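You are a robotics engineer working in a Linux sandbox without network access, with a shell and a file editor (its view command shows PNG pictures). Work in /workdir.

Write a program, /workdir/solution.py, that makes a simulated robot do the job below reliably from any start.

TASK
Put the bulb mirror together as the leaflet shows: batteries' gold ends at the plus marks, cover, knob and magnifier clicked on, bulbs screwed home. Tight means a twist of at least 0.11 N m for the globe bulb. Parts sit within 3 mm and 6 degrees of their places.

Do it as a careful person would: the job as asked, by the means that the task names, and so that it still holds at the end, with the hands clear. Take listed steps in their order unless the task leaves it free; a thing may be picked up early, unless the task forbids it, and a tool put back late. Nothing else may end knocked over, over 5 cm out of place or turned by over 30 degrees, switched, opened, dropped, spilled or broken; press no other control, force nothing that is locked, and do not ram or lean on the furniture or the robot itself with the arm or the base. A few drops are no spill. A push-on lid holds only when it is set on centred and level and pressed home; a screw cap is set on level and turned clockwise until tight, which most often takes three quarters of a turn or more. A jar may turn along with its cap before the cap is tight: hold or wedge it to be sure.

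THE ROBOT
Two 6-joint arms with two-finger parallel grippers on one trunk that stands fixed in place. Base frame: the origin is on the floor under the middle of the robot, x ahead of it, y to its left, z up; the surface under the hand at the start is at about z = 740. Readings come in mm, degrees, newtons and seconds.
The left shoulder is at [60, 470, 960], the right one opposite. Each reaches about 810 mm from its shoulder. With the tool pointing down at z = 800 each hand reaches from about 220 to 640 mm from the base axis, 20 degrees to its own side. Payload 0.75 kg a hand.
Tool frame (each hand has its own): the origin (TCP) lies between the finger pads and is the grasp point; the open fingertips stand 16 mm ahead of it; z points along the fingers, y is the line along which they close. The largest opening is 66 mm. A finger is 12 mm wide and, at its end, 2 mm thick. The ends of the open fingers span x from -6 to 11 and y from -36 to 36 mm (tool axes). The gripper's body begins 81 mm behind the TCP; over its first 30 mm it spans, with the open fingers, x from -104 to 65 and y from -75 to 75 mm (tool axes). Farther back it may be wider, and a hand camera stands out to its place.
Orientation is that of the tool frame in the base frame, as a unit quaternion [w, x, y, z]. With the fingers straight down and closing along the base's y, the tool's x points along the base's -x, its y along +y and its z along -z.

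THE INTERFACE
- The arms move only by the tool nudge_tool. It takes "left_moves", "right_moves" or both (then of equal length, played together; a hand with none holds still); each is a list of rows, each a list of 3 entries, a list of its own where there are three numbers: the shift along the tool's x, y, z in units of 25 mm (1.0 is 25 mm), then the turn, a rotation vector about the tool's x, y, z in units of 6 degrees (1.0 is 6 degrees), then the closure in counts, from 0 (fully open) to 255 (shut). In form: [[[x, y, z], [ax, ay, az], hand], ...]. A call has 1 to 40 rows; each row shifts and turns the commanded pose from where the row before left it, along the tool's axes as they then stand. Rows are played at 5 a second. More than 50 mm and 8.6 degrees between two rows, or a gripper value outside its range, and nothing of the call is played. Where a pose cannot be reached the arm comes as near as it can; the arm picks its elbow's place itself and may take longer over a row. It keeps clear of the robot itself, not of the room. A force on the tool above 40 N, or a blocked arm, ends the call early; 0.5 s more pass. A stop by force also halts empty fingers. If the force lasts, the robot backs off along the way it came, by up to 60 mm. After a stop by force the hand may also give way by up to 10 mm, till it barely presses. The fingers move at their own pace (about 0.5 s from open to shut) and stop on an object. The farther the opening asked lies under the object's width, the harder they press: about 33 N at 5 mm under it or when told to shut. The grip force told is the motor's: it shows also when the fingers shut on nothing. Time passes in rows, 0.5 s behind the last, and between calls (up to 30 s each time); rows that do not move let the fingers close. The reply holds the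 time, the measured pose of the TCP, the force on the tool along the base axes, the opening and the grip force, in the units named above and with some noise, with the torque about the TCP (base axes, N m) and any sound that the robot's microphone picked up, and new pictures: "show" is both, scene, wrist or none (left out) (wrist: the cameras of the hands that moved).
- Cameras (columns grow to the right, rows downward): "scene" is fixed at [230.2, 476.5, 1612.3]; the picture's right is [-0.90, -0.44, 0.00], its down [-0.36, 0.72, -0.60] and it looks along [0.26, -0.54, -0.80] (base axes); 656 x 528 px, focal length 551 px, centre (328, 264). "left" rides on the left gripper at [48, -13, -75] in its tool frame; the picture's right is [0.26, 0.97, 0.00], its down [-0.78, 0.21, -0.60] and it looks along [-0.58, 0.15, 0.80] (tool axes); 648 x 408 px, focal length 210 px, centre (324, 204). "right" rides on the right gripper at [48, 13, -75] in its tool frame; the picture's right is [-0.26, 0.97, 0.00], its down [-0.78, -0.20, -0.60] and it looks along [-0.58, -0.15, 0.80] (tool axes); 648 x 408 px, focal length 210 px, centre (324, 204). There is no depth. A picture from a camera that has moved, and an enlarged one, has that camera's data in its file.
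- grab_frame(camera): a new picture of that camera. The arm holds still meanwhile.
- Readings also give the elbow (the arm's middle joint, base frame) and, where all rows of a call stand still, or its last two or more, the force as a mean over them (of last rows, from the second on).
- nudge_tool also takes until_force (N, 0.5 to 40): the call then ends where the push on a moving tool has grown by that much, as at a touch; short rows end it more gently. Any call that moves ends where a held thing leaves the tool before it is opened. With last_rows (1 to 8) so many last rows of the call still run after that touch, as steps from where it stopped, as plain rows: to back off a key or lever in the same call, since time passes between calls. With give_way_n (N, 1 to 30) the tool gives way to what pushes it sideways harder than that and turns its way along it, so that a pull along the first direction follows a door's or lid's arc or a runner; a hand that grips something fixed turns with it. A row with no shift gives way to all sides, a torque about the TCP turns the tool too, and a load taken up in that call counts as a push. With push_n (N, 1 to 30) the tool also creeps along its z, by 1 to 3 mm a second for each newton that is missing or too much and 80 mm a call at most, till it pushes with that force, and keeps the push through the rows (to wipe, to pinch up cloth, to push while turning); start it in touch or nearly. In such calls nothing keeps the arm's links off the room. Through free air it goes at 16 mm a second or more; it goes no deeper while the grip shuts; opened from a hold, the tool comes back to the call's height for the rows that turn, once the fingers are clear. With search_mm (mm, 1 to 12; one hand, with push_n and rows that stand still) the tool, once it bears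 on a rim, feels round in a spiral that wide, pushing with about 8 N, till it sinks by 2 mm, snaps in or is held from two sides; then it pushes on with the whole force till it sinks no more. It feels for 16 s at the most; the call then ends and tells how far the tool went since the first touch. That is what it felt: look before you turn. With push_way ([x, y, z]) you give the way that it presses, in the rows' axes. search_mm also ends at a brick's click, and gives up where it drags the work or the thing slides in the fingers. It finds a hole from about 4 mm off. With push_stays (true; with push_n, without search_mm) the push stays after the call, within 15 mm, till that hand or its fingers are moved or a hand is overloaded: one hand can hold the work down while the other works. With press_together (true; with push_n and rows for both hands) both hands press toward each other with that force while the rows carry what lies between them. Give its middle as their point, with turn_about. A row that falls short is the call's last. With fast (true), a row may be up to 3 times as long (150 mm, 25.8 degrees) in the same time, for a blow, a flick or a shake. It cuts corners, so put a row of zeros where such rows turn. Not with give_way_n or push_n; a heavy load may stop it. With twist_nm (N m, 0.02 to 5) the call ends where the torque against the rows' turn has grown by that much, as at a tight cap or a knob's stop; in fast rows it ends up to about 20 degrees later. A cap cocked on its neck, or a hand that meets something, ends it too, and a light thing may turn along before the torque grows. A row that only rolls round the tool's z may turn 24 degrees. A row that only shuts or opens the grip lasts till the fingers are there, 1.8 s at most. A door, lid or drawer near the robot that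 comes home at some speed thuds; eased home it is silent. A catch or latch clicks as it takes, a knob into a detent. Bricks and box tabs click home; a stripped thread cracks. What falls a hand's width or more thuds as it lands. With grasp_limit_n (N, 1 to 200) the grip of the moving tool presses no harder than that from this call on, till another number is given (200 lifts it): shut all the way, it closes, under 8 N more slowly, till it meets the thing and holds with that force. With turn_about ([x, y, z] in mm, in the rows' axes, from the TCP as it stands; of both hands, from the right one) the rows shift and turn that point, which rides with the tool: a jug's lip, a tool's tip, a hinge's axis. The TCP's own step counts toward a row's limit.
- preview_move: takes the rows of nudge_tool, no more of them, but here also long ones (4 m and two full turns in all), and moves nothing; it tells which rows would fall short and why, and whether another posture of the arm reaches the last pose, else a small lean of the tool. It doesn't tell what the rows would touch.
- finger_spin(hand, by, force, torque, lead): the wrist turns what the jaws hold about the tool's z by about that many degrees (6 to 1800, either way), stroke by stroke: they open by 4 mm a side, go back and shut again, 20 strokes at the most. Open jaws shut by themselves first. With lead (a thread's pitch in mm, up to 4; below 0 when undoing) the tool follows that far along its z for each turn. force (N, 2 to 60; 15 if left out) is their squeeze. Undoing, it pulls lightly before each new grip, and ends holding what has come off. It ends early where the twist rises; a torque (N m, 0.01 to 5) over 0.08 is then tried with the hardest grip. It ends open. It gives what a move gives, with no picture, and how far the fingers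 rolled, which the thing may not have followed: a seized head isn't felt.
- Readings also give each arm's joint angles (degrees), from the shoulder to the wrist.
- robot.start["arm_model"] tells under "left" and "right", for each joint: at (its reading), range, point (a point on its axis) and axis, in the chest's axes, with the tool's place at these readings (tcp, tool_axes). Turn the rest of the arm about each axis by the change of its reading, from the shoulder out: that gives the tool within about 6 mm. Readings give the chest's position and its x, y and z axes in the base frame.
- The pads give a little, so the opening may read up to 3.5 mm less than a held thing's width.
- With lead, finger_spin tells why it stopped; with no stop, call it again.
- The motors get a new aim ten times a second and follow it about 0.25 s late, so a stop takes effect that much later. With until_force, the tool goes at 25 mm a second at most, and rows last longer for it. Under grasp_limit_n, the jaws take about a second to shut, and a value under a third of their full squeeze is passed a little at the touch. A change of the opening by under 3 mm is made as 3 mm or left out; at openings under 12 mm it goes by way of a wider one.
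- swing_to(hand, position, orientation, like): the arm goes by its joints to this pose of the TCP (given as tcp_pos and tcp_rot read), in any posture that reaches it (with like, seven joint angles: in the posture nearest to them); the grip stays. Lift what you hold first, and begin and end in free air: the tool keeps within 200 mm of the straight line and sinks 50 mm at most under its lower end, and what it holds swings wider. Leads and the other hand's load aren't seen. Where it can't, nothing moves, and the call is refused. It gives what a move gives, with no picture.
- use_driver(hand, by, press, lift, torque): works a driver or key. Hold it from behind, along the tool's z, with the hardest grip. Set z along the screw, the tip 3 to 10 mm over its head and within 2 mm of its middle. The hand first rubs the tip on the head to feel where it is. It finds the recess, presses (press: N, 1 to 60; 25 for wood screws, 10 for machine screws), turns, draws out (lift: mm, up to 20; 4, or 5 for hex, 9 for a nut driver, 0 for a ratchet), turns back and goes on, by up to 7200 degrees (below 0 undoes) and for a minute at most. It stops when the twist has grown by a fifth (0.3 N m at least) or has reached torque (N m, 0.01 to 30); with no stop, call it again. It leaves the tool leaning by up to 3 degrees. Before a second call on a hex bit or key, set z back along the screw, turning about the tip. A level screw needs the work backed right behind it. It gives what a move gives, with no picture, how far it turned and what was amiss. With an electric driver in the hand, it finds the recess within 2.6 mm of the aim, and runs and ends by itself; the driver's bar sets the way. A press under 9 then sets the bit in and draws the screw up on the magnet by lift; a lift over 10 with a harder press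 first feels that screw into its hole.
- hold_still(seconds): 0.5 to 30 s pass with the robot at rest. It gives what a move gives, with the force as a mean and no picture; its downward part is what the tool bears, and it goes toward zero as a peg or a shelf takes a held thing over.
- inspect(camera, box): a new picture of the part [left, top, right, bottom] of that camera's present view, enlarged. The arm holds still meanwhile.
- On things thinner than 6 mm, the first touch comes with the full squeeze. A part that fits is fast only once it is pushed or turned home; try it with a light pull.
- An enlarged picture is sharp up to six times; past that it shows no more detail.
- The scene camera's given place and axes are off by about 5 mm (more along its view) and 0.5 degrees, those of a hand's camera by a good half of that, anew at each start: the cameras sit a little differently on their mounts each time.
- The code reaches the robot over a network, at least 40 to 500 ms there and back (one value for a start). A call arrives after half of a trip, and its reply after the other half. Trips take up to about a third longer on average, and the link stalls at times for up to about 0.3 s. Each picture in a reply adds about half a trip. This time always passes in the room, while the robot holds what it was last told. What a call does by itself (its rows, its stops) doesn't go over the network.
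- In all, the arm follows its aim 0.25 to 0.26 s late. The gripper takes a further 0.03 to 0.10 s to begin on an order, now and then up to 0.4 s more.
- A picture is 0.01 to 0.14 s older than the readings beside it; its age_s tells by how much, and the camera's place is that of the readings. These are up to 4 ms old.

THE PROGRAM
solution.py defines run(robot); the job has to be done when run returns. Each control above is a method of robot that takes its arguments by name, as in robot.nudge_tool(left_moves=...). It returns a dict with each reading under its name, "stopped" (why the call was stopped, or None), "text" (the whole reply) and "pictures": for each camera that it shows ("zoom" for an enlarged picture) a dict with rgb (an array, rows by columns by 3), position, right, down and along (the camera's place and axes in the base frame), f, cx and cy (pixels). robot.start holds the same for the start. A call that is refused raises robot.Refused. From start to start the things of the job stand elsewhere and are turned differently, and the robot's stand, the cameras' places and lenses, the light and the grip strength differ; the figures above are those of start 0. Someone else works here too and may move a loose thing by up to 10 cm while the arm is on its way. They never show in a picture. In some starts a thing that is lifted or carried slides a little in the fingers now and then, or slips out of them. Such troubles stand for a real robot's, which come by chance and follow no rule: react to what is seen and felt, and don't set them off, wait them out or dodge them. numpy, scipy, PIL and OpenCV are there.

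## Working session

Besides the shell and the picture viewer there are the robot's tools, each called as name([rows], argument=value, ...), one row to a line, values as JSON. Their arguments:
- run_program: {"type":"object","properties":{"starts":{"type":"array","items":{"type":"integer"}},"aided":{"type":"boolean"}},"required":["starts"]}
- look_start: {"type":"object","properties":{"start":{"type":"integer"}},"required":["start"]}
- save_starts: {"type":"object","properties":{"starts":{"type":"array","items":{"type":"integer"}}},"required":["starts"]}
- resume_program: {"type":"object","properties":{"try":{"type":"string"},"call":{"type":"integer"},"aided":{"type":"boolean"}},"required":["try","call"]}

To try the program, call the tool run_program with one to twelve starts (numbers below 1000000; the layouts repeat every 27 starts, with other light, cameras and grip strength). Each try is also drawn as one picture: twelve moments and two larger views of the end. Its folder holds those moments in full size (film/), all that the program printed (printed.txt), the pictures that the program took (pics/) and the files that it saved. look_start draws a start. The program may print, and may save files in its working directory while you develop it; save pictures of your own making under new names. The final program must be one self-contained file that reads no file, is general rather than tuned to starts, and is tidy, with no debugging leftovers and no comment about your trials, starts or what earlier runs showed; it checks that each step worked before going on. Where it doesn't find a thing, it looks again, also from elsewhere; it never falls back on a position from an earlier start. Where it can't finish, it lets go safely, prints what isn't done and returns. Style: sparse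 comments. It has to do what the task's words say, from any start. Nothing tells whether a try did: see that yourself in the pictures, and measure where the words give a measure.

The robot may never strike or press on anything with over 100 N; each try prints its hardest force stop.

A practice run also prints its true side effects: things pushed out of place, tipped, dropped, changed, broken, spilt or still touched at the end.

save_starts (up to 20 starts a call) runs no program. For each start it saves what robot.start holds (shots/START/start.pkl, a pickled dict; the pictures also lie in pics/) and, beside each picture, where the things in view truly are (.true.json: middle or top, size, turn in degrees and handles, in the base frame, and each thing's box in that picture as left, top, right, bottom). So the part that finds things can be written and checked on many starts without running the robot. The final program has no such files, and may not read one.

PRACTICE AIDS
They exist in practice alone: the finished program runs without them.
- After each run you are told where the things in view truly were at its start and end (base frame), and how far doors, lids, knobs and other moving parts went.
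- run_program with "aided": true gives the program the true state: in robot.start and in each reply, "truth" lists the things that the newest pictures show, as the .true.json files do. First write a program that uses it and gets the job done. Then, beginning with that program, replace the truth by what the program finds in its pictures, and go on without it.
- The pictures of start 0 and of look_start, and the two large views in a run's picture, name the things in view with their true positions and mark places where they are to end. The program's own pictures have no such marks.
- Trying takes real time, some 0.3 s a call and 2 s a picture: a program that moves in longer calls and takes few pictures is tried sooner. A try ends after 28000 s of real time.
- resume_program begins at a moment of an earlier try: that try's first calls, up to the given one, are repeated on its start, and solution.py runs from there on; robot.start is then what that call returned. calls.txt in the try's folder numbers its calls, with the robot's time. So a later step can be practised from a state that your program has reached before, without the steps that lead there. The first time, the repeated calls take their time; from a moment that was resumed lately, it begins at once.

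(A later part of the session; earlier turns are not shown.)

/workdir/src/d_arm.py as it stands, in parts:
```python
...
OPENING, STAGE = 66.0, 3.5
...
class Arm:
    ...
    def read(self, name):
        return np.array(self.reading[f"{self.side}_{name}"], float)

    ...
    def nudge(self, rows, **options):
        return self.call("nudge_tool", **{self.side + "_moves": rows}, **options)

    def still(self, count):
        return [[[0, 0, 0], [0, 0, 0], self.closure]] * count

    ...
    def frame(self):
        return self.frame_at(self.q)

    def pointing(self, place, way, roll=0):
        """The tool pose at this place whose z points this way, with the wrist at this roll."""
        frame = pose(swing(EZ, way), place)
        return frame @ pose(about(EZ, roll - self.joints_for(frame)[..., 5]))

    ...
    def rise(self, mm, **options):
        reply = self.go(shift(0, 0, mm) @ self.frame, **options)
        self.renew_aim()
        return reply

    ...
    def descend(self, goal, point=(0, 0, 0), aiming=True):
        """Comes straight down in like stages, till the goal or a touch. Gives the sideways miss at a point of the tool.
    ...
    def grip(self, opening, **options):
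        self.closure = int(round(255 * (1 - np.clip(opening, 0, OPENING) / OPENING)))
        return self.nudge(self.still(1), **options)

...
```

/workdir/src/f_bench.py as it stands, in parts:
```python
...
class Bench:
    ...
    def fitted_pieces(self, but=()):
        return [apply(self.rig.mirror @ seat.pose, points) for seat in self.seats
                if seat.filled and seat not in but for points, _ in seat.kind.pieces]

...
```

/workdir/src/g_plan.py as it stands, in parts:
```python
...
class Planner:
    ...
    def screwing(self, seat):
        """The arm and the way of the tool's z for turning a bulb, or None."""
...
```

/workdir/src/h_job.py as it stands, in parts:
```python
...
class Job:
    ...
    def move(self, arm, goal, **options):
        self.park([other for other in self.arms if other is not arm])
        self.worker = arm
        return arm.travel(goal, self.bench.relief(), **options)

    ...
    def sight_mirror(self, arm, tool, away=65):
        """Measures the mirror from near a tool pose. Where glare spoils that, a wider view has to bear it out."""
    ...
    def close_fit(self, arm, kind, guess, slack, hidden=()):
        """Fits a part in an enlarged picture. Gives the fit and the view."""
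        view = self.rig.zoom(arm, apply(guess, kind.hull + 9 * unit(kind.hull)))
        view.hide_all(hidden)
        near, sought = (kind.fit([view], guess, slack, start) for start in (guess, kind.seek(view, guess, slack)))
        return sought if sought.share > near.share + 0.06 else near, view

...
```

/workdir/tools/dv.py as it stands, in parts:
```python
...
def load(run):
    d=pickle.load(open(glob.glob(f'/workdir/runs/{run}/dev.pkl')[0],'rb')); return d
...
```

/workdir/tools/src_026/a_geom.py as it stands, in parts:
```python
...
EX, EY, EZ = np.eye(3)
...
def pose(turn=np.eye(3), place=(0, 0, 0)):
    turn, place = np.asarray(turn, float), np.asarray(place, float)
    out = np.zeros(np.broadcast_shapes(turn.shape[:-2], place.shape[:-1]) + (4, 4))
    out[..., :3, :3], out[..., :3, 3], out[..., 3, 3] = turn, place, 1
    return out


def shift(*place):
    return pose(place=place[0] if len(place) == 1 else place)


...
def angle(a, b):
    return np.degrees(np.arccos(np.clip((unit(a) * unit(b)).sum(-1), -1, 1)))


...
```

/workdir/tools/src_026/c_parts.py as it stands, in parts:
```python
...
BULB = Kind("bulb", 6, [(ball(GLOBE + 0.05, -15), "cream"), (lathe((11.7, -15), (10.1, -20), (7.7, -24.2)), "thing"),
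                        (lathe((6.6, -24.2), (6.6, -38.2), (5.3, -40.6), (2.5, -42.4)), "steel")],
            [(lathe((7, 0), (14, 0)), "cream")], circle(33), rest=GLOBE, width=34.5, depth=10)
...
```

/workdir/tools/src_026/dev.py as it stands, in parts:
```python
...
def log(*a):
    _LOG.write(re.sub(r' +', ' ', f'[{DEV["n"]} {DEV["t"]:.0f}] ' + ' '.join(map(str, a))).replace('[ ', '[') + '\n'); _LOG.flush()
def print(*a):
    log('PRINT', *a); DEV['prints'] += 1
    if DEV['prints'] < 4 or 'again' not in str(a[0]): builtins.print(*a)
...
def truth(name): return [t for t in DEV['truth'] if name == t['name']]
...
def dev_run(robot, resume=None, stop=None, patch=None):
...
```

```bash
cd /workdir && mkdir -p tools/src_031 && cp src/[a-h]_*.py src/dev.py tools/src_031/ && cat src/dev.py && cat tools/dig.py && cat tools/ins.py
```

```text
# ---- development harness (not part of the final program)
import pickle, time, traceback, sys, builtins
np.set_printoptions(precision=1, suppress=True, linewidth=220)
_LOG = open('log.txt', 'w')
def log(*a):
    _LOG.write(re.sub(r' +', ' ', f'[{DEV["n"]} {DEV["t"]:.0f}] ' + ' '.join(map(str, a))).replace('[ ', '[') + '\n'); _LOG.flush()
def print(*a):
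    log('PRINT', *a); DEV['prints'] += 1
    if DEV['prints'] < 4 or 'again' not in str(a[0]): builtins.print(*a)
DEV = dict(n=0, t=0, rec=[], truth=[], views=[], prints=0, job=None, act='')
class Spy:
    def __init__(s, robot): s.start = robot.start; DEV['truth'] = robot.start.get('truth', [])
    @property
    def Refused(s): return _ROBOT.Refused
    def __getattr__(s, name):
        if name.startswith('__'): raise AttributeError(name)
        def f(**k):
            try: r = getattr(_ROBOT, name)(**k)
            finally: DEV['n'] += 1
            DEV['t'] = r.get('time_s', DEV['t'])
            if r.get('truth') and r.get('pictures'): DEV['truth'] = r['truth']
            DEV['rec'].append((DEV['n'], name, k, {a: b for a, b in r.items() if a not in ('pictures', 'truth')}))
            extra = [l for l in r.get('text', '').split('\n') if not l.startswith(('left_', 'right_', 'time_s', 'chest', 'left joints', 'right joints', 'stops so far')) and name not in ('inspect', 'grab_frame')]
            if extra and any(extra): log(' text:', name, ' | '.join(extra).replace('; the commanded pose is now the measured one', '')[:260])
            return r
        return f
def keep(tag, view, **more):
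    DEV['views'].append(dict(tag=tag, act=DEV['act'], n=DEV['n'], rgb=cv2.imencode('.png', view.raw)[1], frame=view.frame.copy(), f=view.f, centre=view.centre, balance=view.balance,
        free=cv2.imencode('.png', (view.free * 255).astype('u1'))[1], tool=getattr(view, 'tool', None), side=view.arm.side if getattr(view, 'arm', None) else 'scene',
        width=view.arm.width if getattr(view, 'arm', None) else None, truth=DEV['truth'], **more))
def dump():
    pickle.dump({k: v for k, v in DEV.items() if k not in ('job', 'zoom', 'stop')}, open('dev.pkl', 'wb'))
def truth(name): return [t for t in DEV['truth'] if name == t['name']]
TRUE_NAME = dict(battery='battery', cover='battery cover', knob='dimmer knob', magnifier='round magnifier', bulb='globe bulb')
def true_miss(kind, T):
    c = apply(T, {BULB: (0, 0, -11.5), COVER: (0, 0, -3), KNOB: (0, 0, -2), MAGNIFIER: (0, 0, -4)}.get(kind, (0, 0, 0)))
    t = min(truth(TRUE_NAME[kind.name]), key=lambda t: norm(t['centre'] - c), default=None)
    return 'no truth' if t is None else f"true-est {t['centre'] - c} tilt {t['tilt']}/{angle(T[:3, 2], EZ):.0f}"
def wrap_method(cls, name):
    def deco(f):
        orig = getattr(cls, name); setattr(cls, name, lambda self, *a, **k: f(orig, self, *a, **k))
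    return deco
@wrap_method(Rig, 'fit_mirror')
def _(orig, self, view, *a, **k):
    before = self.mirror.copy(); frame0 = view.frame.copy()
    out = orig(self, view, *a, **k); t = truth('bulb mirror')
    log(' mirror', view.arm.side[0] if view.arm else 'scene', 'share %.2f hits %d' % (view.fit.share, view.fit.hits), 'innov', step_of(inv(before) @ view.fit.pose),
        'M', self.state[42:], 'true', [*t[0]['centre'][:2], t[0]['yaw']] if t else '')
    keep('mirror', view, mirror=self.mirror if out is None else out, fit=view.fit.pose, share=view.fit.share, frame0=frame0)
    return out
@wrap_method(Rig, 'zoom')
def _(orig, self, *a, **k):
    DEV['zoom'] = v = orig(self, *a, **k); return v
@wrap_method(Job, 'close_fit')
def _(orig, self, arm, kind, guess, slack, *a, **k):
    fit, tool = orig(self, arm, kind, guess, slack, *a, **k); v = DEV.pop('zoom')
    keep('part', v, kind=kind.name, guess=guess, slack=slack, fit=fit.pose, share=fit.share, held=bool(arm.load))
    log(' fit', kind.name, 'held' if arm.load else '', 'share %.2f hits %d' % (fit.share, fit.hits), 'change', step_of(inv(guess) @ fit.pose), true_miss(kind, fit.pose))
    return fit, tool
@wrap_method(Bench, 'observe')
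def _(orig, self, view, *a, **k):
    keep('observe', view, mirror=self.rig.mirror); orig(self, view, *a, **k)
    log(' loose', ' '.join(f'{p.kind.name[:2]}({p.place[0]:.0f},{p.place[1]:.0f})' for p in self.loose))
@wrap_method(Planner, 'pickup')
def _(orig, self, seat, parts, arms, *a):
    r = orig(self, seat, parts, arms, *a)
    if not a: log(' pickup', seat.name, 'cost %.1f' % r[0], r[1].side, r[2].place, 'tilt %.0f' % angle(r[3][:3, 2], -EZ), 'q', r[1].joints_for(r[3]).round())
    return r
def status(arm, ref, tag='', point=(0, 0, 0)):
    log(' ' + tag, 'off', apply(arm.frame, point) - apply(ref, point), 'F', arm.read('wrist_force'), 'w', arm.width)
@wrap_method(Arm, 'bear')
def _(orig, self, frame, point, force, *a, **k):
    z = self.miss(frame, point)[2]; r = orig(self, frame, point, force, *a, **k); status(self, frame, f'bear{force}{"s" if a and norm(a[0]) else ""} from {z:.1f}', point); return r
@wrap_method(Arm, 'descend')
def _(orig, self, goal, point=(0, 0, 0), *a, **k):
    n = DEV['n']; r = orig(self, goal, point, *a, **k)
    if DEV['act'] != 'screw_home': status(self, goal, f'{"settle" if k.get("aiming", True) else "lower"} x{DEV["n"] - n} z {apply(goal, point)[2]:.1f} elbow {self.q[2]:.0f} tilt {angle(goal[:3, 2], -EZ):.0f}', point)
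    return r
@wrap_method(Arm, 'roll')
def _(orig, self, degrees, *a, **k):
    q = self.q[5]; r = orig(self, degrees, *a, **k)
    if 'twist_nm' in k: log(' rolled %.0f of %.0f' % (self.q[5] - q, degrees), 'twist %.2f' % (-self.read('wrist_torque') @ self.frame[:3, 2]), 'g', self.read('finger_force'), 'tilt %.0f' % angle(self.frame[:3, 2], -EZ))
    return r
@wrap_method(Job, 'view_load')
def _(orig, self, arm, *a):
    before = arm.load.pose.copy(); orig(self, arm, *a)
    if arm.load.kind is BULB: log(' cap', 'score %.2f' % DEV['cap'], 'change', step_of(before @ inv(arm.load.pose))[:3], true_miss(BULB, arm.frame @ arm.load.pose))
_aim_cap = aim_cap
def aim_cap(*a):
    r = _aim_cap(*a); DEV['cap'] = r[1]; return r
for _name in ('find_mirror', 'calibrate', 'survey', 'search_round', 'roll_out', 'pull_mirror', 'fetch', 'lay_down', 'insert', 'press_home', 'screw_home'):
    @wrap_method(Job, _name)
    def _(orig, self, *a, _name=_name, **k):
        DEV['act'] = _name
        log(_name.upper(), *[getattr(x, 'name', None) or getattr(x, 'side', None) or (x if np.shape(x) == (3,) and _name == 'pull_mirror' else '') for x in a if not isinstance(x, list)])
        return orig(self, *a, **k)
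class _P(pickle.Pickler):
    def persistent_id(self, o):
        if isinstance(o, Kind): return ('kind', o.name)
        if isinstance(o, type) and o.__name__ in ('Job', 'Rig', 'Arm', 'Bench', 'Planner', 'Part', 'Seat', 'Spy'): return ('class', o.__name__)
        if isinstance(o, Spy): return ('spy', '')
class _U(pickle.Unpickler):
    def persistent_load(self, p):
        return {k.name: k for k in KINDS}[p[1]] if p[0] == 'kind' else _SPY if p[0] == 'spy' else globals()[p[1]]
def _shallow(o): return dict(cls=type(o).__name__, d=o.__dict__)
_P.reducer_override = lambda self, o: (object.__new__, (type(o),), o.__dict__) if type(o).__name__ in ('Job', 'Rig', 'Arm', 'Bench', 'Planner', 'Part', 'Seat') else NotImplemented
@wrap_method(Job, 'advance')
def _(orig, self, step):
    for arm in self.arms: arm.reading = {k: v for k, v in arm.reading.items() if k not in ('pictures', 'truth')}
    with open(f'ck_{DEV["n"]}.pkl', 'wb') as f: _P(f).dump(self)
    if DEV.get('stop') and DEV['stop'](self): raise KeyboardInterrupt
    return orig(self, step)
def dev_run(robot, resume=None, stop=None, patch=None):
    global _ROBOT, _SPY
    _ROBOT, _SPY = robot, Spy(robot); DEV['stop'] = stop
    try:
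        if resume:
            _SPY.start = pickle.load(open(f'/workdir/runs/{resume[0]}/start.pkl', 'rb'))
            job = _U(open(f'/workdir/runs/{resume[0]}/ck_{resume[1]}.pkl', 'rb')).load(); DEV['n'] = resume[1]
            job.rig.left.errors, job.rig.right.errors = job.rig.state[Rig.LEFT], job.rig.state[Rig.RIGHT]
        else: job = Job(_SPY)
        for arm in job.arms: arm.__dict__.setdefault('lost_at', None)
        for seat in job.bench.seats: seat.__dict__.setdefault('misses', 0)
        pickle.dump(_SPY.start, open('start.pkl', 'wb'))
        if patch: patch(job)
        job.work()
    except KeyboardInterrupt: log('STOPPED')
    except Exception: log(traceback.format_exc()); builtins.print(traceback.format_exc())
    DEV['stop'] = None; log('END'); dump()
import sys,re,glob,collections
for d in sorted(glob.glob(f'/workdir/runs/{sys.argv[1]}_start*'),key=lambda d:int(d.split('start')[-1])):
    if len(sys.argv)>2 and d.split('start')[-1] not in sys.argv[2:]: continue
    L=open(d+'/log.txt').read().split('\n'); act=''; out=[]; c=collections.Counter()
    for l in L:
        m=re.match(r'\[(\d+) (\d+)\] (.*)',l)
        if not m: continue
        n,t,x=m.groups()
        if re.match('[A-Z_]{4,}',x) and not x.startswith('PRINT'): act=x.split('[')[0].strip().lower(); c[x.split()[0]]+=1
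        if x.startswith('PRINT') and 'again' in x:
            out.append(f"{n}:{act[:6]}:"+x[6:].replace('; trying again','').replace('the mirror is not where it was','M?').replace('the ','').replace('hand ','')[:44])
    print(d.split('/')[-1],'pull',c['PULL_MIRROR'],'lay',c['LAY_DOWN'],'|',' | '.join(out))
import sys,re,glob
rows=[]
for d in sorted(glob.glob(f'/workdir/runs/{sys.argv[1]}_start*'),key=lambda d:int(d.split('start')[-1])):
    cur=None; s=d.split('start')[-1]; act=''
    for l in open(d+'/log.txt'):
        m=re.match(r'\[(\d+) (\d+)\] (.*)',l)
        if not m: continue
        n,t,x=m.groups()
        if re.match('[A-Z_]{4,}',x) and not x.startswith('PRINT'):
            act=x.split()[0]
            if act=='INSERT':
                kind=[k for k in ('battery','cover','knob','magnifier','bulb') if k in x][0]; cur=dict(kind=kind,s=f'{s}/{n}{x[7].upper()}',o=[]); rows.append(cur)
            elif act=='PRESS_HOME' and cur: cur['o'].append('|P')
            elif act in('FETCH',): cur=None
            continue
        if not cur or act not in('INSERT','PRESS_HOME'): continue
        if m:=re.search(r'(settle|lower) x(\d+) z \S+ elbow (\d+) tilt (\d+) off \[(\S+) (\S+) (\S+?) ?\]',x):
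            if act=='INSERT': cur['o'].append((f'e{m[3]}t{m[4]} m' if m[1]=='settle' else 'l')+f'{(float(m[5])**2+float(m[6])**2)**.5:.1f}'+(f'@{m[7]}' if m[1]=='lower' else ''))
        elif m:=re.search(r'bear(\d+s?) from (\S+) off \[(\S+) (\S+) (\S+?) ?\]',x):
            cur['o'].append(f'{m[1]}:{m[5]}' if act=='INSERT' else m[1])
        elif 'snap' in x: cur['o'].append('SNAP')
        elif x.startswith('PRINT'): cur['o'].append('!'+x[6:].replace('; trying again','')[-14:])
        elif 'text' in x and 'stopped' in x: cur['o'].append('stop')
        elif 'text' in x: cur['o'].append('"'+x[18:60]+'"')
only=sys.argv[-1]=='bad'
for kind in sys.argv[2:len(sys.argv)-only]:
    R=[r for r in rows if r['kind']==kind and len(r['o'])>1]; print(kind,len(R))
    for r in R:
        if not only or any(o[0] in '!"' or o=='stop' for o in r['o']): print(' ',r['s'],' '.join(r['o'])[:150])
```

```bash
cd /workdir && python3 tools/dig.py 031; python3 tools/ins.py 031 battery cover knob magnifier bulb bad; python3 - <<'E'
import pickle,glob
d=pickle.load(open('runs/031_start44/dev.pkl','rb'))
for v in d['views']:
    b=[t for t in v['truth'] if t['name']=='battery']
    if v['act']=='press_home' and b: print(v['n'],b); break
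print([t for t in d['views'][-1]['truth'] if 'bulb' in t['name']][:2])
E
ls runs/031_start44 | grep -v ck_
```

```text
031_start27 pull 2 lay 1 | 
031_start28 pull 2 lay 3 | 362:fetch :left missed its grip
031_start34 pull 2 lay 3 | 530:insert:right bulb 1 did not enter | 713:fetch :bulb has been moved
031_start36 pull 3 lay 3 | 691:insert:right bulb 2 did not enter
031_start37 pull 5 lay 4 | 533:fetch :bulb has been moved | 634:fetch :bulb has been moved | 715:fetch :bulb lies otherwise than it seemed
031_start38 pull 2 lay 4 | 169:press_:battery 2 does not sit right | 181:fetch :battery slipped out of right hand | 687:screw_:right bulb 1 could not be gripped
031_start43 pull 2 lay 2 | 
031_start44 pull 3 lay 3 | 705:fetch :bulb lies otherwise than it seemed
031_start45 pull 2 lay 0 | 75:fetch :battery has been moved | 130:press_:battery 2 does not sit right | 183:press_:battery 2 does not sit right
031_start47 pull 4 lay 3 | 735:fetch :left missed its grip
031_start52 pull 2 lay 0 | 
031_start58 pull 2 lay 3 | 
battery 27
  38/129R e76t15 m0.9 l0.2@3.1 5:3.1 5s:3.1 13s:3.2 |P 10 16 21 25 29 33 ! not sit right
  45/88L e134t12 m1.0 l1.5@11.7 5:6.6 5s:6.5 13s:4.7 |P 10 16 21 25 29 ! not sit right
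  45/144R e95t9 m0.2 l0.4@7.1 5:6.2 5s:6.1 13s:4.8 |P 10 16 21 25 29 33 ! not sit right
cover 12
knob 12
magnifier 12
bulb 74
  34/513R e91t47 m1.2 e91t47 m0.7 l1.2@7.5 2:6.9 4:4.8 ! did not enter
  36/678R e82t33 m0.6 l2.7@6.5 2:4.8 4:4.2 ! did not enter
105 [{'name': 'battery', 'centre': [669.0, 279.0, 752.0], 'size': [50.0, 14.0, 14.0], 'yaw': 61.0, 'tilt': 34, 'foot_top_z': [742.0, 762.0]}, {'name': 'battery', 'centre': [355.0, 7.0, 776.0], 'size': [50.0, 14.0, 14.0], 'yaw': -94.0, 'tilt': 0, 'foot_top_z': [769.0, 784.0]}]
[{'name': 'bulb mirror', 'centre': [435.0, -57.0, 762.0], 'size': [300.0, 236.0, 44.0], 'yaw': -94.0, 'tilt': 0, 'foot_top_z': [740.0, 784.0]}, {'name': 'globe bulb', 'centre': [468.0, 59.0, 797.0], 'size': [38.0, 38.0, 61.0], 'yaw': 151.0, 'tilt': 0, 'foot_top_z': [766.0, 827.0]}]
calls.txt
dev.pkl
film
film.png
log.txt
pics
printed.txt
solution.py
start.pkl
```

```bash
cd /workdir && cat > tools/batt.py <<'E'
import pickle,glob,sys,numpy as np
for d in sorted(glob.glob(f'/workdir/runs/{sys.argv[1]}_start*'),key=lambda d:int(d.split('start')[-1])):
    D=pickle.load(open(d+'/dev.pkl','rb')); last=None
    for v in D['views']:
        b=[t for t in v['truth'] if t['name']=='battery']; m=[t for t in v['truth'] if t['name']=='bulb mirror']
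        if len(b)==2 and m: last=(v['n'],b,m[0])
    n,b,m=last; a=np.radians(m['yaw']); R=np.array([[np.cos(a),np.sin(a)],[-np.sin(a),np.cos(a)]])
    L=open(d+'/log.txt').read()
    print(d.split('/')[-1],n,[(list((R@(np.array(t['centre'][:2])-m['centre'][:2])).round().astype(int).tolist()),t['centre'][2],round((t['yaw']-m['yaw']+180)%360-180),t['tilt']) for t in b],'snaps',L.count('snap'),'torque stops',L.count('torque'))
E
python3 tools/batt.py 031; grep -h "rolled.* of 36" runs/031_start*/log.txt | awk '{print $4,$8}' | tr '\n' ';' | cut -c1-1500
```

```text
031_start27 144 [([-57, -93], 777.0, 0, 1), ([-1, -93], 776.0, 0, 1)] snaps 5 torque stops 12
031_start28 845 [([-58, -92], 776.0, 1, 2), ([-2, -92], 777.0, 0, 12)] snaps 5 torque stops 12
031_start34 791 [([-2, -92], 777.0, 0, 3), ([-59, -91], 776.0, -1, 5)] snaps 5 torque stops 12
031_start36 857 [([-1, -92], 776.0, 0, 34), ([-58, -92], 776.0, -1, 4)] snaps 5 torque stops 12
031_start37 813 [([-1, -92], 776.0, 0, 11), ([-59, -92], 776.0, 0, 2)] snaps 5 torque stops 12
031_start38 924 [([-59, -92], 777.0, 0, 56), ([-1, -92], 777.0, 0, 4)] snaps 5 torque stops 13
031_start43 779 [([-1, -92], 775.0, 0, 0), ([-58, -92], 776.0, 0, 11)] snaps 5 torque stops 12
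031_start44 800 [([-2, -92], 776.0, 0, 20), ([-59, -92], 776.0, 0, 0)] snaps 5 torque stops 12
031_start45 842 [([-58, -92], 777.0, 1, 11), ([-1, -92], 776.0, 0, 103)] snaps 5 torque stops 12
031_start47 831 [([-58, -93], 777.0, 0, 3), ([-1, -92], 776.0, -1, 11)] snaps 5 torque stops 12
031_start52 715 [([-2, -92], 776.0, 0, 11), ([-59, -91], 776.0, 0, 11)] snaps 5 torque stops 12
031_start58 811 [([-2, -92], 776.0, 0, 2), ([-59, -92], 776.0, 0, 12)] snaps 5 torque stops 12
10 -0.24;16 -0.19;13 -0.05;14 -0.23;21 -0.03;24 -0.17;19 -0.09;22 -0.23;10 -0.19;6 -0.06;19 -0.13;5 -0.20;16 -0.00;28 -0.09;17 -0.20;18 -0.08;32 -0.21;27 -0.20;27 -0.19;21 -0.20;9 -0.03;23 -0.25;15 -0.18;16 -0.07;12 -0.08;22 -0.21;23 -0.15;19 -0.19;10 -0.19;16 -0.25;25 -0.16;28 -0.17;17 -0.12;35 0.08;16 -0.19;10 -0.06;14 -0.09;14 -0.18;30 -0.24;17 -0.09;30 -0.22;9 -0.06;6 -0.16;10 -0.14;25 -0.11;18 -0.16;18 -0.17;23 -0.19;11 -0.20;20 -0.21;20 -0.20;14 -0.03;15 -0.06;4 -0.19;11 -0.15;30 -0.18;12 -0.19;19 -0.22;15 -0.23;20 -0.20;26 -0.14;36 0.03;22 -0.07;21 -0.22;31 -0.19;13 -0.04;27 -0.22;9 -0.06;30 -0.09;18 -0.24;7 -0.16;14 -0.24;24 -0.23;14 -0.18;
```

```bash
cd /workdir && awk -F'[][ ]' '$2>=72 && $2<=200' runs/031_start45/log.txt | grep -v " mirror [lr]" | cut -c1-150
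```

```text
[72 228] loose ba(370,68) co(422,211) kn(372,-383) bu(491,67) bu(493,-380) bu(457,-439) ba(522,338) bu(509,-571) bu(561,275) ma(349,-505) bu(516,203)
[73 228] fit battery share 1.00 hits 110 change [0. -0.1 0. -0.4 -0. 0.7] true-est [-0.1 3.9 0.8] tilt 0/0
[73 228] pickup battery 2 cost 1.2 left [370.1 68.1 746.2] tilt 15 q [-56. 52. 99. 17. 36. -38.]
[75 232] PRINT the battery has been moved; trying again
[75 232] FETCH battery 2
[75 232] pickup battery 2 cost 5.5 left [521.9 338.2 746.9] tilt 13 q [-18. 48. 92. 10. 33. -58.]
[77 237] loose ba(524,338) bu(562,275) co(422,211) kn(372,-383) bu(491,67) bu(493,-380) bu(457,-439) bu(509,-571) ma(349,-505) bu(516,203)
[78 237] fit battery share 1.00 hits 113 change [0. -0.1 0.4 -0.3 0.1 0.8] true-est [-2.4 5. 0. ] tilt 11/0
[78 237] pickup battery 2 cost 5.3 left [523.4 338. 747. ] tilt 13 q [-18. 48. 92. 11. 33. -59.]
[85 247] settle x4 z 759.8 elbow 93 tilt 13 off [-0.4 -0.4 1.1] F [-6.9 0.7 4.6] w 30.2
[88 251] fit battery held share 0.86 hits 56 change [0. 1.7 -0.5 -0.7 0.8 1.5] true-est [-2. 5.9 -1.4] tilt 10/1
[88 251] INSERT left battery 2
[90 259] fit battery held share 0.85 hits 55 change [-0. 0.9 0.7 -0.7 0.4 0.7] true-est [2. 2.6 -1.8] tilt 3/8
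[95 266] settle x4 z 791.0 elbow 134 tilt 12 off [-0.7 -0.7 1.1] F [-1.4 3.5 1. ] w 12.8
[97 267] lower x2 z 776.0 elbow 134 tilt 12 off [-0.2 -1.5 11.7] F [-1.3 -0.2 5.1] w 12.8
[98 268] bear5 from 11.7 off [-0.6 1.4 6.6] F [-0.8 1.9 3.7] w 13.0
[99 269] bear5s from 6.6 off [-0.7 1.4 6.5] F [-0.2 -3.3 7.6] w 13.0
[100 270] bear13s from 6.5 off [-0.8 1.4 4.7] F [-0.1 -7.4 15.3] w 13.0
[103 274] PRESS_HOME battery 2
[109 281] settle x4 z 791.0 elbow 133 tilt 12 off [-1.3 0.8 -2.6] F [-1.9 2.4 1.4] w 0.0
[114 287] settle x4 z 791.0 elbow 133 tilt 12 off [1.2 -0.4 0.7] F [-1.5 0.7 0.9] w 0.0
[119 293] settle x4 z 791.0 elbow 133 tilt 12 off [0.3 0.8 -0. ] F [-0.3 -0.5 2.1] w 0.0
[121 295] lower x2 z 783.0 elbow 133 tilt 12 off [0.9 -0.1 4.5] F [-1.4 3.6 6.8] w 0.0
[122 296] bear10 from 4.5 off [1.1 -0. 4.4] F [1.1 -1.9 13.5] w 0.0
[123 297] bear16 from 4.4 off [1.1 0.1 4.2] F [-0.6 1.9 17.2] w 0.0
[124 298] bear21 from 4.2 off [1.1 0.2 4.3] F [1.8 -4.6 24.3] w 0.0
[125 300] bear25 from 4.3 off [1.2 0.1 4.3] F [-0.4 0.5 25.4] w 0.0
[126 301] bear29 from 4.3 off [1.2 0.2 4.2] F [2.6 -6. 33.7] w 0.0
[130 306] fit battery share 0.83 hits 96 change [0. -9.1 0.3 -1.8 -0.5 3.2] true-est [1.7 1.4 -1.2] tilt 15/9
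[130 306] PRINT battery 2 does not sit right; trying again
[130 306] FETCH battery 2
[130 306] pickup battery 2 cost -5.3 right [310.3 -60.4 781.2] tilt 0 q [60. 50. 106. -1. 55. -20.]
[133 318] loose ba(310,-60) bu(562,275) co(422,211) kn(372,-383) bu(491,67) bu(493,-380) bu(457,-439) ba(346,119) bu(509,-571) ma(349,-505) bu(516,203
[134 318] fit battery share 0.88 hits 112 change [0. -2. -0.1 2.1 0.4 3.6] true-est [1.5 2.9 -5.1] tilt 15/11
[134 318] pickup battery 2 cost -5.5 right [310.5 -61.9 785.1] tilt 0 q [60. 49. 106. -1. 55. -20.]
[141 328] settle x4 z 797.1 elbow 106 tilt 0 off [-0.2 0.3 0.1] F [0.6 0.8 1.4] w 29.8
[144 331] fit battery held share 0.83 hits 67 change [0. -9.6 -0.3 -0.7 -0.2 -3.4] true-est [1.2 3. -2.1] tilt 12/10
[144 331] INSERT right battery 2
[146 334] fit battery held share 0.81 hits 66 change [-0. 0.3 0. -0.2 0. -0.2] true-est [1.2 2.6 -1.7] tilt 11/0
[151 340] settle x4 z 791.0 elbow 95 tilt 9 off [0.2 -0. 0.2] F [0.5 0.6 2.1] w 13.0
[154 343] lower x3 z 776.0 elbow 95 tilt 9 off [0.3 -0.3 7.1] F [-2.6 -3.8 8.3] w 13.0
[155 344] bear5 from 7.1 off [-0.4 -0.7 6.2] F [0.5 -0.8 8.2] w 12.8
[156 345] bear5s from 6.2 off [-0.4 -0.6 6.1] F [-2.9 -9.5 10.1] w 12.8
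[157 346] bear13s from 6.1 off [-0.8 -0.6 4.8] F [-0.3 -6.7 21.2] w 12.8
[160 350] PRESS_HOME battery 2
[166 356] settle x4 z 791.0 elbow 96 tilt 9 off [1.3 2.7 1.4] F [0.7 0.1 1.4] w 0.0
[171 362] settle x4 z 791.0 elbow 95 tilt 9 off [-0.1 -0.7 -0.6] F [-1.8 -4.6 1.9] w 0.0
[173 364] lower x2 z 783.0 elbow 95 tilt 9 off [1.3 0.9 5.2] F [-3.5 -4.9 13.4] w 0.0
[174 365] bear10 from 5.2 off [0.5 0.6 4.8] F [1. 1.3 14.8] w 0.0
[175 366] bear16 from 4.8 off [0.4 0.6 4.7] F [0.2 0.6 17.7] w 0.0
[176 368] bear21 from 4.7 off [0.4 0.7 4.8] F [2. 2. 28.8] w 0.0
[177 369] bear25 from 4.8 off [0.2 0.7 4.8] F [0. 1.3 23.8] w 0.0
[178 370] bear29 from 4.8 off [0.2 0.7 4.7] F [1.4 2.3 30.5] w 0.0
[179 371] bear33 from 4.7 off [0.2 0.7 4.6] F [2.3 3.5 36.3] w 0.0
[183 376] fit battery share 0.87 hits 114 change [0. 8. -0. 2.7 0. 7.4] true-est [1.1 5.1 -4.4] tilt 16/8
[183 376] PRINT battery 2 does not sit right; trying again
[183 376] FETCH battery 2
[183 376] pickup battery 2 cost -5.5 right [304.9 -69.1 785.4] tilt 0 q [60. 47. 103. -1. 54. -21.]
[185 381] loose ba(305,-69) bu(562,275) co(422,211) kn(372,-383) bu(491,67) bu(493,-380) bu(457,-439) ba(346,119) bu(509,-571) ma(349,-505) bu(516,203
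[186 381] fit battery share 0.85 hits 110 change [0. -0.5 -0.2 -0.6 -0.6 1.7] true-est [1.7 4.6 -6.2] tilt 16/7
[186 381] pickup battery 2 cost -5.5 right [304.3 -68.6 787.2] tilt 0 q [60. 47. 103. -1. 54. -21.]
[193 391] settle x4 z 799.2 elbow 103 tilt 0 off [0.3 0.1 -0.3] F [1. 1.3 0.9] w 30.0
[196 394] fit battery held share 0.87 hits 72 change [-0. 5.1 -0.9 -2. 0. -4.4] true-est [0.4 2.3 -2. ] tilt 16/5
[196 394] INSERT right battery 2
[198 397] fit battery held share 0.87 hits 73 change [0. 0.1 -0. -0.4 -0. -0.5] true-est [0.4 1.7 -1.4] tilt 13/0
```

```bash
cd /workdir && cat > tools/tight.py <<'E'
import pickle,glob,sys,re,numpy as np
for d in sorted(glob.glob(f'/workdir/runs/{sys.argv[1]}_start*'),key=lambda d:int(d.split('start')[-1])):
    D=pickle.load(open(d+'/dev.pkl','rb')); out=[]
    V=[v for v in D['views'] if v['tag']=='part' and v['act']=='screw_home']
    for n,name,k,r in D['rec']:
        if k.get('twist_nm')==0.33:
            a=[v for v in V if v['n']<n][-1]; b=[v for v in V if v['n']>n][0]
            def y(v):
                t=min([t for t in v['truth'] if t['name']=='globe bulb'],key=lambda t:np.linalg.norm(np.array(t['centre'][:2])-a['fit'][:2,3])); m=[t for t in v['truth'] if t['name']=='bulb mirror'][0]
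                return t['yaw']-m['yaw']
            out.append('%.0f%s'%((y(b)-y(a)+180)%360-180,'' if r['stopped'] else '?'))
    print(d.split('/')[-1],' '.join(out))
E
python3 tools/tight.py 031; grep -A3 "rolled" runs/031_start52/log.txt | grep -E "rolled|text" | head -12 | cut -c1-250
```

```text
031_start27 -3 -15 -13 -8 -13 -21
031_start28 -18 -1 -9 -5 -12 -3
031_start34 -16 -18 -4 -17 -17 -14
031_start36 -19 -18 -4 -17 -5 -11
031_start37 -12 -16 -19 -18 -3 -15
031_start38 -23 -21 -10 -38? -6 -4 -14
031_start43 -2 -20 -16 -19 -8 -5
031_start44 -9 -15 -16 -5 -7 -9
031_start45 -18 -18 -14 -14 1 -3
031_start47 -20 -9 -16 -11 -18 -16
031_start52 -35? -13 -12 -18 -12 -14 -8
031_start58 -18 -14 -6 -12 -15 -13
[287 546] rolled 274 of 275 twist -0.03 g 5.9 tilt 9
[293 560] rolled 275 of 275 twist 0.04 g 6.6 tilt 9
[299 574] rolled 274 of 275 twist 0.10 g 7.4 tilt 10
[306 586] text: nudge_tool stopped in row 3 (left hand): the held thing left the tool
[306 586] rolled 40 of 275 twist -0.01 g 0.8 tilt 10
[315 600] rolled 36 of 36 twist 0.03 g 18.6 tilt 10
[322 616] rolled 274 of 275 twist 0.06 g 6.6 tilt 10
[329 633] text: nudge_tool stopped in row 18 (left hand): the torque grew by the amount asked
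[329 633] rolled 235 of 275 twist -0.09 g 5.5 tilt 9
[336 643] text: nudge_tool stopped in row 8 (left hand): the torque grew by the amount asked
[336 643] rolled 22 of 36 twist -0.07 g 17.0 tilt 10
[385 724] rolled 300 of 300 twist 0.04 g 7.7 tilt 6
```

```bash
cd /workdir && cat src/d_arm.py; cat build.sh; ls runs/031_start52/ck_* | sed 's/.*ck_//;s/.pkl//' | sort -n | tr '\n' ' '
```

```text
# ---------------------------------------------------------------- the arms

UPPER_ARM, FOREARM, HAND = 305.9, 300.0, 199.75
OPENING, STAGE = 66.0, 3.5
# How far joint zeros, the shoulder's seat and the tool's seat may be off their readings.
ARM_DOUBT = np.array([1.2, 0.6, 0.7, 3, 1.5, 1.2, 0.3, 0.3, 0.3, 4, 3, 1.5, 0.3, 0.3, 0.3, 0.6, 0.6, 0.8])
JOINT_PLAY = np.array([0.04, 0.04, 0.06, 0.1, 0.1, 0.1])
FRICTION = np.array([0.13, 1.15, 0.27, 0.14, 0.14, 0.12])
STIFFNESS = np.array([2.3, 4.2, 5.5, 2.3, 2.0, 0.8])


class Trouble(Exception):
    pass


def forward(q):
    """Tool pose and elbow, seen from the shoulder, for swivel, shoulder, elbow, twist, bend and roll."""
    swivel = about(EZ, q[..., 0])
    elbow = UPPER_ARM * (swivel @ about(EY, q[..., 1]))[..., 2]
    forearm = swivel @ about(EY, q[..., 1] + 90 - q[..., 2])
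    turn = forearm @ about(EX, q[..., 3]) @ about(EY, q[..., 4] + 90) @ about(EZ, q[..., 5])
    return pose(turn, elbow + FOREARM * forearm[..., 0] + HAND * turn[..., 2]), elbow


def backward(frame):
    wrist = frame[..., :3, 3] - HAND * frame[..., :3, 2]
    far = np.clip(norm(wrist, axis=-1), 50, UPPER_ARM + FOREARM - 0.1)
    swivel = heading(wrist)
    elbow = np.degrees(np.arccos((UPPER_ARM ** 2 + FOREARM ** 2 - far ** 2) / (2 * UPPER_ARM * FOREARM)))
    shoulder = angle(wrist, EZ) - np.degrees(np.arccos((UPPER_ARM ** 2 + far ** 2 - FOREARM ** 2) / (2 * UPPER_ARM * far)))
    turn = (about(EZ, swivel) @ about(EY, shoulder + 90 - elbow)).swapaxes(-1, -2) @ frame[..., :3, :3]
    twist, bend = np.degrees(np.arctan2(turn[..., 1, 2], -turn[..., 2, 2])), angle(turn[..., 2], EX)
    roll = heading(((about(EX, twist) @ about(EY, bend + 90)).swapaxes(-1, -2) @ turn)[..., 0])
    return np.stack([swivel, shoulder, elbow, twist, bend, roll], -1)


def leeway(q):
    """Degrees left before the first joint comes to the end of its useful range."""
    low, high = np.array([-110, -25, 50, -110, 14, -170]), np.array([110, 80.5, 163, 110, 122, 170])
    return np.minimum(q - low, high - q).min(-1)


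def sag(q):
    """How far the arm's weight draws each joint off its aim."""
    reach = UPPER_ARM * math.sin(math.radians(q[1])) + FOREARM * math.sin(math.radians(q[2] - q[1]))
    return np.array([0, reach / 330, -0.3, 0, 0, 0])


def between(a, b, count):
    shares = np.arange(1, count + 1)[:, None] / count
    return pose(a[:3, :3] @ rot(shares * rotvec(inv(a) @ b)), a[:3, 3] + shares * (b - a)[:3, 3])


class Arm:
    """One arm. Poses are true ones in the base frame; joints are as the motors read them."""

    def __init__(self, robot, side):
        self.robot, self.side, self.reading = robot, side, dict(robot.start)
        self.sign = sign = 1 if side == "left" else -1
        self.shoulder = np.add(robot.start["arm_model"][side]["point"][1], robot.start["chest position"]).round()
        self.given_mount = pose([[0.2562 * sign, -0.7757, -0.5768], [0.9666, 0.2053 * sign, 0.1531 * sign],
                                 [0, -0.5968, 0.8024]], (48.2, -12.75 * sign, -74.8))
        self.mount = self.given_mount
        self.bias = self.read("tcp_pos") - self.shoulder - self.reported(robot.start["pictures"][side])[:3, 3]
        self.errors, self.calibrated = np.zeros(18), False
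        self.trim = np.zeros(6)
        self.closure, self.load, self.clicked, self.lost_at = 0, None, False, None
        self.note(robot.start)
        self.forget_aim()

    def read(self, name):
        return np.array(self.reading[f"{self.side}_{name}"], float)

    def reported(self, picture):
        return shift(-self.shoulder) @ View.given(picture) @ inv(self.given_mount)

    def note(self, reply):
        self.reading.update(reply)
        w, *xyz = self.read("tcp_rot")
        tool = pose(Rotation.from_quat([*xyz, w]).as_matrix(), self.read("tcp_pos") - self.bias - self.shoulder)

        def misfit(q):
            frame, elbow = forward(q)
            return np.r_[step_of(inv(tool) @ frame) * [2, 2, 2, 1, 1, 1], elbow + self.shoulder - self.read("elbow")]

        q = backward(tool)
        for _ in range(2):
            q = q - np.linalg.lstsq(slopes_of(misfit, q), misfit(q), rcond=1e-3)[0]
        self.q, self.width = q, float(self.read("width"))

    def call(self, control, **arguments):
        reply = getattr(self.robot, control)(**arguments)
        self.note(reply)
        self.clicked |= bool(re.search("heard:.*(snap|click)", reply["text"]))
        if reply["stopped"] or "out of reach" in reply["text"]:
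            self.forget_aim()
        if self.load and self.width < self.load.kind.width - 6:
            lost, self.load, self.lost_at = self.load, None, self.frame[:3, 3]
            raise Trouble(f"the {lost.kind.name} slipped out of the {self.side} hand")
        return reply

    def nudge(self, rows, **options):
        return self.call("nudge_tool", **{self.side + "_moves": rows}, **options)

    def still(self, count):
        return [[[0, 0, 0], [0, 0, 0], self.closure]] * count

    def frame_at(self, q, errors=None):
        errors = self.errors if errors is None else errors
        return shift(self.shoulder) @ moved(errors[6:12]) @ forward(q + errors[:6])[0] @ moved(errors[12:])

    def joints_for(self, frame):
        seat = shift(self.shoulder) @ moved(self.errors[6:12])
        return backward(inv(seat) @ frame @ inv(moved(self.errors[12:]))) - self.errors[:6]

    @property
    def frame(self):
        return self.frame_at(self.q)

    def pointing(self, place, way, roll=0):
        """The tool pose at this place whose z points this way, with the wrist at this roll."""
        frame = pose(swing(EZ, way), place)
        return frame @ pose(about(EZ, roll - self.joints_for(frame)[..., 5]))

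    def command(self, aims, rest=0, **options):
        """Plays the motors' aims as rows. A stop ends it."""
        rows = []
        for aim in aims:
            for count in range(1, 60):
                frames = forward(np.linspace(self.aim, aim, count + 1))[0]
                steps = step_of(inv(frames[:-1]) @ frames[1:])
                if norm(steps[:, :3], axis=1).max() < 8.4 and norm(steps[:, 3:], axis=1).max() < 48:
                    break
            rows += [[(step[3:] / 25).tolist(), (step[:3] / 6).tolist(), self.closure] for step in steps]
            self.aim = aim
        rows += self.still(rest)
        show = options.pop("show", "none")
        while True:
            part, rows = rows[:40], rows[40:]
            reply = self.nudge(part, show="none" if rows else show, **options)
            if reply["stopped"] or not rows:
                return reply

    def roll(self, degrees, pace=24, rest=0, **options):
        count = int(abs(degrees) / pace) + 1
        self.aim, self.wish = np.add([self.aim, self.wish], [0, 0, 0, 0, 0, degrees])
        return self.nudge([[[0, 0, 0], [0, 0, degrees / count / 6], self.closure]] * count + self.still(rest), **options)

    def start_from(self, q):
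        self.wish, self.mark, self.way = q, q + self.trim, np.zeros(6)

    def forget_aim(self):
        self.aim, self.aim_known = self.q, False
        self.start_from(self.q)

    def renew_aim(self):
        """In free air, makes the commanded pose a known one again."""
        if not self.aim_known:
            frame = forward(self.q - sag(self.q))[0]
            x, y, z, w = Rotation.from_matrix(frame[:3, :3]).as_quat()
            try:
                self.call("swing_to", hand=self.side, position=(frame[:3, 3] + self.shoulder).tolist(), orientation=[w, x, y, z])
            except self.robot.Refused:
                return
            self.aim, self.aim_known, self.trim = backward(frame), True, np.zeros(6)
            self.start_from(self.q)

    def follow(self, path, ahead=0, **options):
        """Follows a path of joint angles, aiming ahead of each joint by what friction holds it back."""
        aims, self.wish = [], path[-1]
        for q in path + self.trim:
            moves = abs(q - self.mark) > FRICTION / 4
            self.way, self.mark = np.where(moves, np.sign(q - self.mark), self.way), np.where(moves, q, self.mark)
            aims.append(q - sag(q) + FRICTION * self.way)
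        return self.command(np.array(aims) + ahead, **options)

    def line(self, start, goal, pace):
        step = step_of(inv(start) @ goal)
        frames = between(start, goal, int(max(norm(step[3:]) / pace, norm(step[:3]) / 5)) + 1)
        if norm(step[3:]) > 6:
            frames = np.concatenate([frames[:-1], between([start, *frames][-2], goal, 4)[[1, 2, 3]]])
        return list(self.joints_for(frames))

    def go(self, goal, pace=20, **options):
        return self.follow(self.line(self.frame_at(self.wish), goal, pace), **options)

    def rise(self, mm, **options):
        reply = self.go(shift(0, 0, mm) @ self.frame, **options)
        self.renew_aim()
        return reply

    def travel(self, goal, relief, **options):
        """Rises clear of what stands in the way, swings over and comes straight down on the goal."""
        if not self.aim_known:
            self.rise(25)
        start, q = self.frame, self.joints_for(goal)
        count = int(max(abs(q - self.q).max() / 7, norm((goal - start)[:3, 3]) / 32)) + 1
        frames = self.frame_at(np.linspace(self.q, q, count + 1))
        points = hand_skin(self.width)
        if self.load:
            points = np.vstack([points, apply(self.load.pose, self.load.kind.hull[::7])])
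        lifts = relief.depths(frames, points, np.maximum(relief.wide, TABLE + 28))[0] + (18 if self.load else 24)
        heights = frames[:, 2, 3] + np.clip(lifts, 0, 200)
        heights = np.minimum(np.maximum.accumulate(heights), np.maximum.accumulate(heights[::-1])[::-1])
        frames[:, 2, 3] = np.maximum.reduce([heights, np.r_[heights[1:], 0], np.r_[0, heights[:-1]]])
        path = self.line(start, frames[0], 25) if frames[0, 2, 3] > start[2, 3] + 1 else []
        path += list(self.joints_for(frames[1:]))
        path += self.line(frames[-1], goal, 20) if frames[-1, 2, 3] > goal[2, 3] + 1 else []
        self.trim *= 0.7
        reply = self.follow(path, **options)
        if reply["stopped"]:
            raise Trouble(f"the {self.side} arm was stopped on its way: {reply['stopped']}")
        return reply

    def miss(self, goal, point):
        return apply(self.frame, point) - apply(goal, point)

    def descend(self, goal, point=(0, 0, 0), aiming=True):
        """Comes straight down in like stages, till the goal or a touch. Gives the sideways miss at a point of the tool.

        While it is aiming, each stage makes up for the last one's miss.
        """
        top = (self.frame_at(self.wish) - goal)[2, 3]
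        for height in np.linspace(top, 0, max(round(top / STAGE), 1) + 1)[1:]:
            frame = shift(0, 0, height) @ goal
            stopped = self.go(frame)["stopped"]
            miss = self.miss(frame, point)
            if stopped or miss[2] > (6 if aiming else 3):
                break
            if aiming:
                self.trim += self.joints_for(shift(np.clip(-miss / 2, -1.5, 1.5)) @ frame) - self.joints_for(frame)
        return norm(miss[:2])

    def torques(self, q, point, force):
        return np.degrees(force @ slopes_of(lambda x: apply(self.frame_at(x), point), q)) / 1000

    def bear(self, goal, point, force, aside=0, **options):
        """Leans down with this force, and maybe aside, on what holds a point of the tool up over its goal."""
        q = self.joints_for(shift(0, 0, self.miss(goal, point)[2]) @ goal)
        torque = self.torques(q, point, aside - force * EZ)
        self.start_from(q)
        return self.follow([q], FRICTION * np.tanh(2 * torque) + torque / STIFFNESS, **options)

    def relax(self):
        self.start_from(self.q)
        self.follow([self.q])

    def grip(self, opening, **options):
        self.closure = int(round(255 * (1 - np.clip(opening, 0, OPENING) / OPENING)))
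        return self.nudge(self.still(1), **options)

    def let_go(self, opening):
        self.load = None
        self.grip(opening)
#!/bin/bash
# usage: build.sh dev ['resume=("018_start0",98), stop=lambda job: ...'] | exp [name] | final
cd /workdir
case $1 in
 exp) cat src/[a-w]_*.py src/dev.py src/${2:-exp}.py > solution.py;;
 dev) (cat src/[a-w]_*.py src/dev.py; printf 'def run(robot):\n    dev_run(robot, %s)\n' "$2") > solution.py;;
 final) cat src/[a-w]_*.py > solution.py;;
esac
python -c "import ast;ast.parse(open('solution.py').read())"
0 8 14 21 34 47 61 78 81 94 111 114 127 149 152 165 179 193 207 220 234 248 262 276 342 355 374 420 433 450 494 508 522 565 579 593 643 656 671 
```

```bash
cd /workdir && cat > src/exp.py <<'E'
def probe(job):
    seats = [s for s in job.bench.seats if s.kind is BULB][::-1]
    for i, seat in enumerate(seats):
        arm, way = job.planner.screwing(seat)
        centre = (job.rig.mirror @ seat.pose)[:3, 3]
        tool = lambda roll: arm.pointing(centre, way, roll) @ shift(0, 0, -8)
        roll = max(range(-140, 111, 10), key=lambda r: abs(tool(r)[2, 1]) - abs(r) / 4000)
        arm.grip(OPENING); job.sight_mirror(arm, tool(-60)); centre = (job.rig.mirror @ seat.pose)[:3, 3]
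        arm.grip(48); job.move(arm, shift(0, 0, 10) @ tool(roll))
        fit, _ = job.close_fit(arm, BULB, shift(centre), (1, 1, 1, 4, 4, 2), job.bench.fitted_pieces(but=[seat])); centre = fit.pose[:3, 3]
        arm.descend(tool(roll)); arm.descend(tool(roll))
        def yaw():
            arm.nudge(arm.still(2), show='wrist')
            t = min(truth('globe bulb'), key=lambda t: norm(np.array(t['centre'][:2]) - centre[:2]))
            return t['yaw'] - truth('bulb mirror')[0]['yaw']
        y0 = yaw(); arm.grip(0, grasp_limit_n=25); q0 = arm.q[5]; out = []
        for d in [0] + [2] * 8 + ([-2] * 22 + [2] * 16 if i in (1, 4) else []):
            if d: arm.roll(d)
            y = yaw(); out.append('%.0f/%.0f/%.2f' % (arm.q[5] - q0, -((y - y0 + 180) % 360 - 180), -arm.read('wrist_torque') @ arm.frame[:3, 2]))
        builtins.print(seat.name, 'tilt %.0f' % angle(way, -EZ), ' '.join(out))
        arm.grip(48); arm.rise(40)
def patch(job):
    orig = Job.withdraw
    Job.withdraw = lambda self: (probe(self), orig(self))
def run(robot):
    dev_run(robot, resume=("031_start52", 671), patch=patch)
E
./build.sh exp && echo ok
```

```text
ok
```

resume_program(try="031_start52", call=671, aided=true)

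```text
start 52: the program ran to its end; ended at 1819 s after 379 calls; force stops 0; side effects: none; picture: runs/032_start52/film.png
truly, at the start (base frame, mm): bulb mirror middle [525.0, -50.0, 762.0], turned -90.0 degrees; battery middle [496.0, 406.0, 747.0], turned -51.0 degrees; battery middle [360.0, 122.0, 747.0], turned 159.0 degrees; battery cover middle [432.0, 281.0, 756.0], turned -94.0 degrees; dimmer knob middle [481.0, -325.0, 753.0], turned 110.0 degrees; round magnifier middle [414.0, -402.0, 755.0], turned -155.0 degrees; globe bulb middle [655.0, 348.0, 762.0], turned -47.0 degrees; globe bulb middle [571.0, 270.0, 775.0], turned -94.0 degrees; globe bulb middle [566.0, 205.0, 775.0], turned -94.0 degrees; globe bulb middle [513.0, -222.0, 755.0], turned 95.0 degrees; globe bulb middle [560.0, -365.0, 775.0], turned -90.0 degrees; globe bulb middle [637.0, -448.0, 762.0], turned -37.0 degrees; bulb tray middle [515.0, -365.0, 749.0], turned -90.0 degrees
truly, at the end (base frame, mm): bulb mirror middle [461.0, -24.0, 762.0], turned -86.0 degrees; battery cover middle [367.0, -1.0, 777.0], turned -86.0 degrees; dimmer knob middle [375.0, -115.0, 774.0], turned 143.0 degrees; round magnifier middle [448.0, -69.0, 777.0], turned -108.0 degrees; globe bulb middle [412.0, 91.0, 797.0], turned 58.0 degrees; globe bulb middle [477.0, 95.0, 797.0], turned -150.0 degrees; globe bulb middle [542.0, 100.0, 797.0], turned 27.0 degrees; globe bulb middle [429.0, -145.0, 797.0], turned -51.0 degrees; globe bulb middle [559.0, -136.0, 797.0], turned -97.0 degrees; globe bulb middle [494.0, -140.0, 797.0], turned -128.0 degrees; bulb tray middle [515.0, -365.0, 749.0], turned -90.0 degrees; battery tray middle [525.0, 275.0, 749.0], turned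 -95.0 degrees
right bulb 3 tilt 4 -0/-0/0.02 1/-0/0.31 2/-0/0.35 5/-0/0.34 7/-0/0.27 9/-0/0.29 11/-0/0.25 12/-0/0.44 14/-0/0.53
right bulb 2 tilt 0 -0/-0/0.01 0/1/0.31 2/1/0.30 5/1/0.27 7/1/0.24 9/1/0.22 11/1/0.24 12/1/0.33 14/1/0.37 14/1/-0.01 13/-0/-0.19 11/-2/-0.23 9/-4/-0.23 7/-6/-0.16 5/-7/-0.16 2/-10/-0.14 1/-11/-0.19 -1/-13/-0.18 -3/-15/-0.17 -5/-17/-0.12 -7/-19/-0.11 -9/-21/-0.10 -12/-23/-0.05 -14/-26/-0.06 -16/-27/-0.05 -18/-29/-0.04 -20/-31/-0.02 -22/-33/-0.09 -24/-35/-0.08 -26/-38/0.00 -28/-40/-0.06 -26/-38/0.02 -25/-36/0.04 -23/-34/0.01 -20/-32/-0.01 -19/-31/0.02 -17/-29/0.03 -15/-27/0.09 -12/-24/0.02 -11/-23/0.10 -9/-21/0.05 -7/-19/0.09 -5/-17/0.10 -3/-16/0.15 -1/-14/0.10 1/-12/0.16 3/-10/0.12
right bulb 1 tilt 10 0/-0/-0.03 0/-0/0.38 2/-0/0.46 4/-0/0.46 6/-0/0.41 8/-0/0.33 10/-0/0.30 13/-0/0.20 15/-0/0.25
left bulb 3 tilt 8 -0/-0/0.06 0/-0/0.40 1/-0/0.57 3/-0/0.58 5/-0/0.65 7/-0/0.57 10/-0/0.48 11/-0/0.56 14/-0/0.51
left bulb 2 tilt 4 0/-0/-0.00 1/1/0.27 2/1/0.39 4/1/0.47 6/1/0.59 7/1/0.65 10/1/0.55 12/1/0.55 14/1/0.60 14/1/0.20 13/-0/-0.21 11/-1/-0.21 9/-3/-0.23 7/-5/-0.17 5/-7/-0.24 3/-9/-0.18 1/-11/-0.22 -1/-13/-0.17 -3/-15/-0.13 -6/-17/-0.15 -7/-18/-0.13 -9/-20/-0.08 -11/-22/-0.10 -13/-24/-0.08 -15/-26/-0.06 -17/-28/-0.04 -20/-31/-0.03 -21/-32/-0.03 -24/-34/-0.05 -25/-36/-0.02 -27/-38/-0.03 -26/-37/0.02 -24/-35/0.01 -23/-33/0.02 -20/-31/0.05 -19/-29/0.07 -16/-27/0.05 -15/-25/0.08 -12/-22/0.05 -10/-20/0.10 -9/-19/0.12 -7/-16/0.12 -5/-14/0.13 -3/-12/0.13 -1/-10/0.17 1/-8/0.15 3/-6/0.20
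left bulb 1 tilt 12 0/-0/0.01 1/-0/0.35 2/-0/0.42 4/-0/0.39 6/-0/0.41 8/-0/0.36 11/-0/0.21 13/-0/0.26 14/-0/0.34
The bulb mirror is put together.
```

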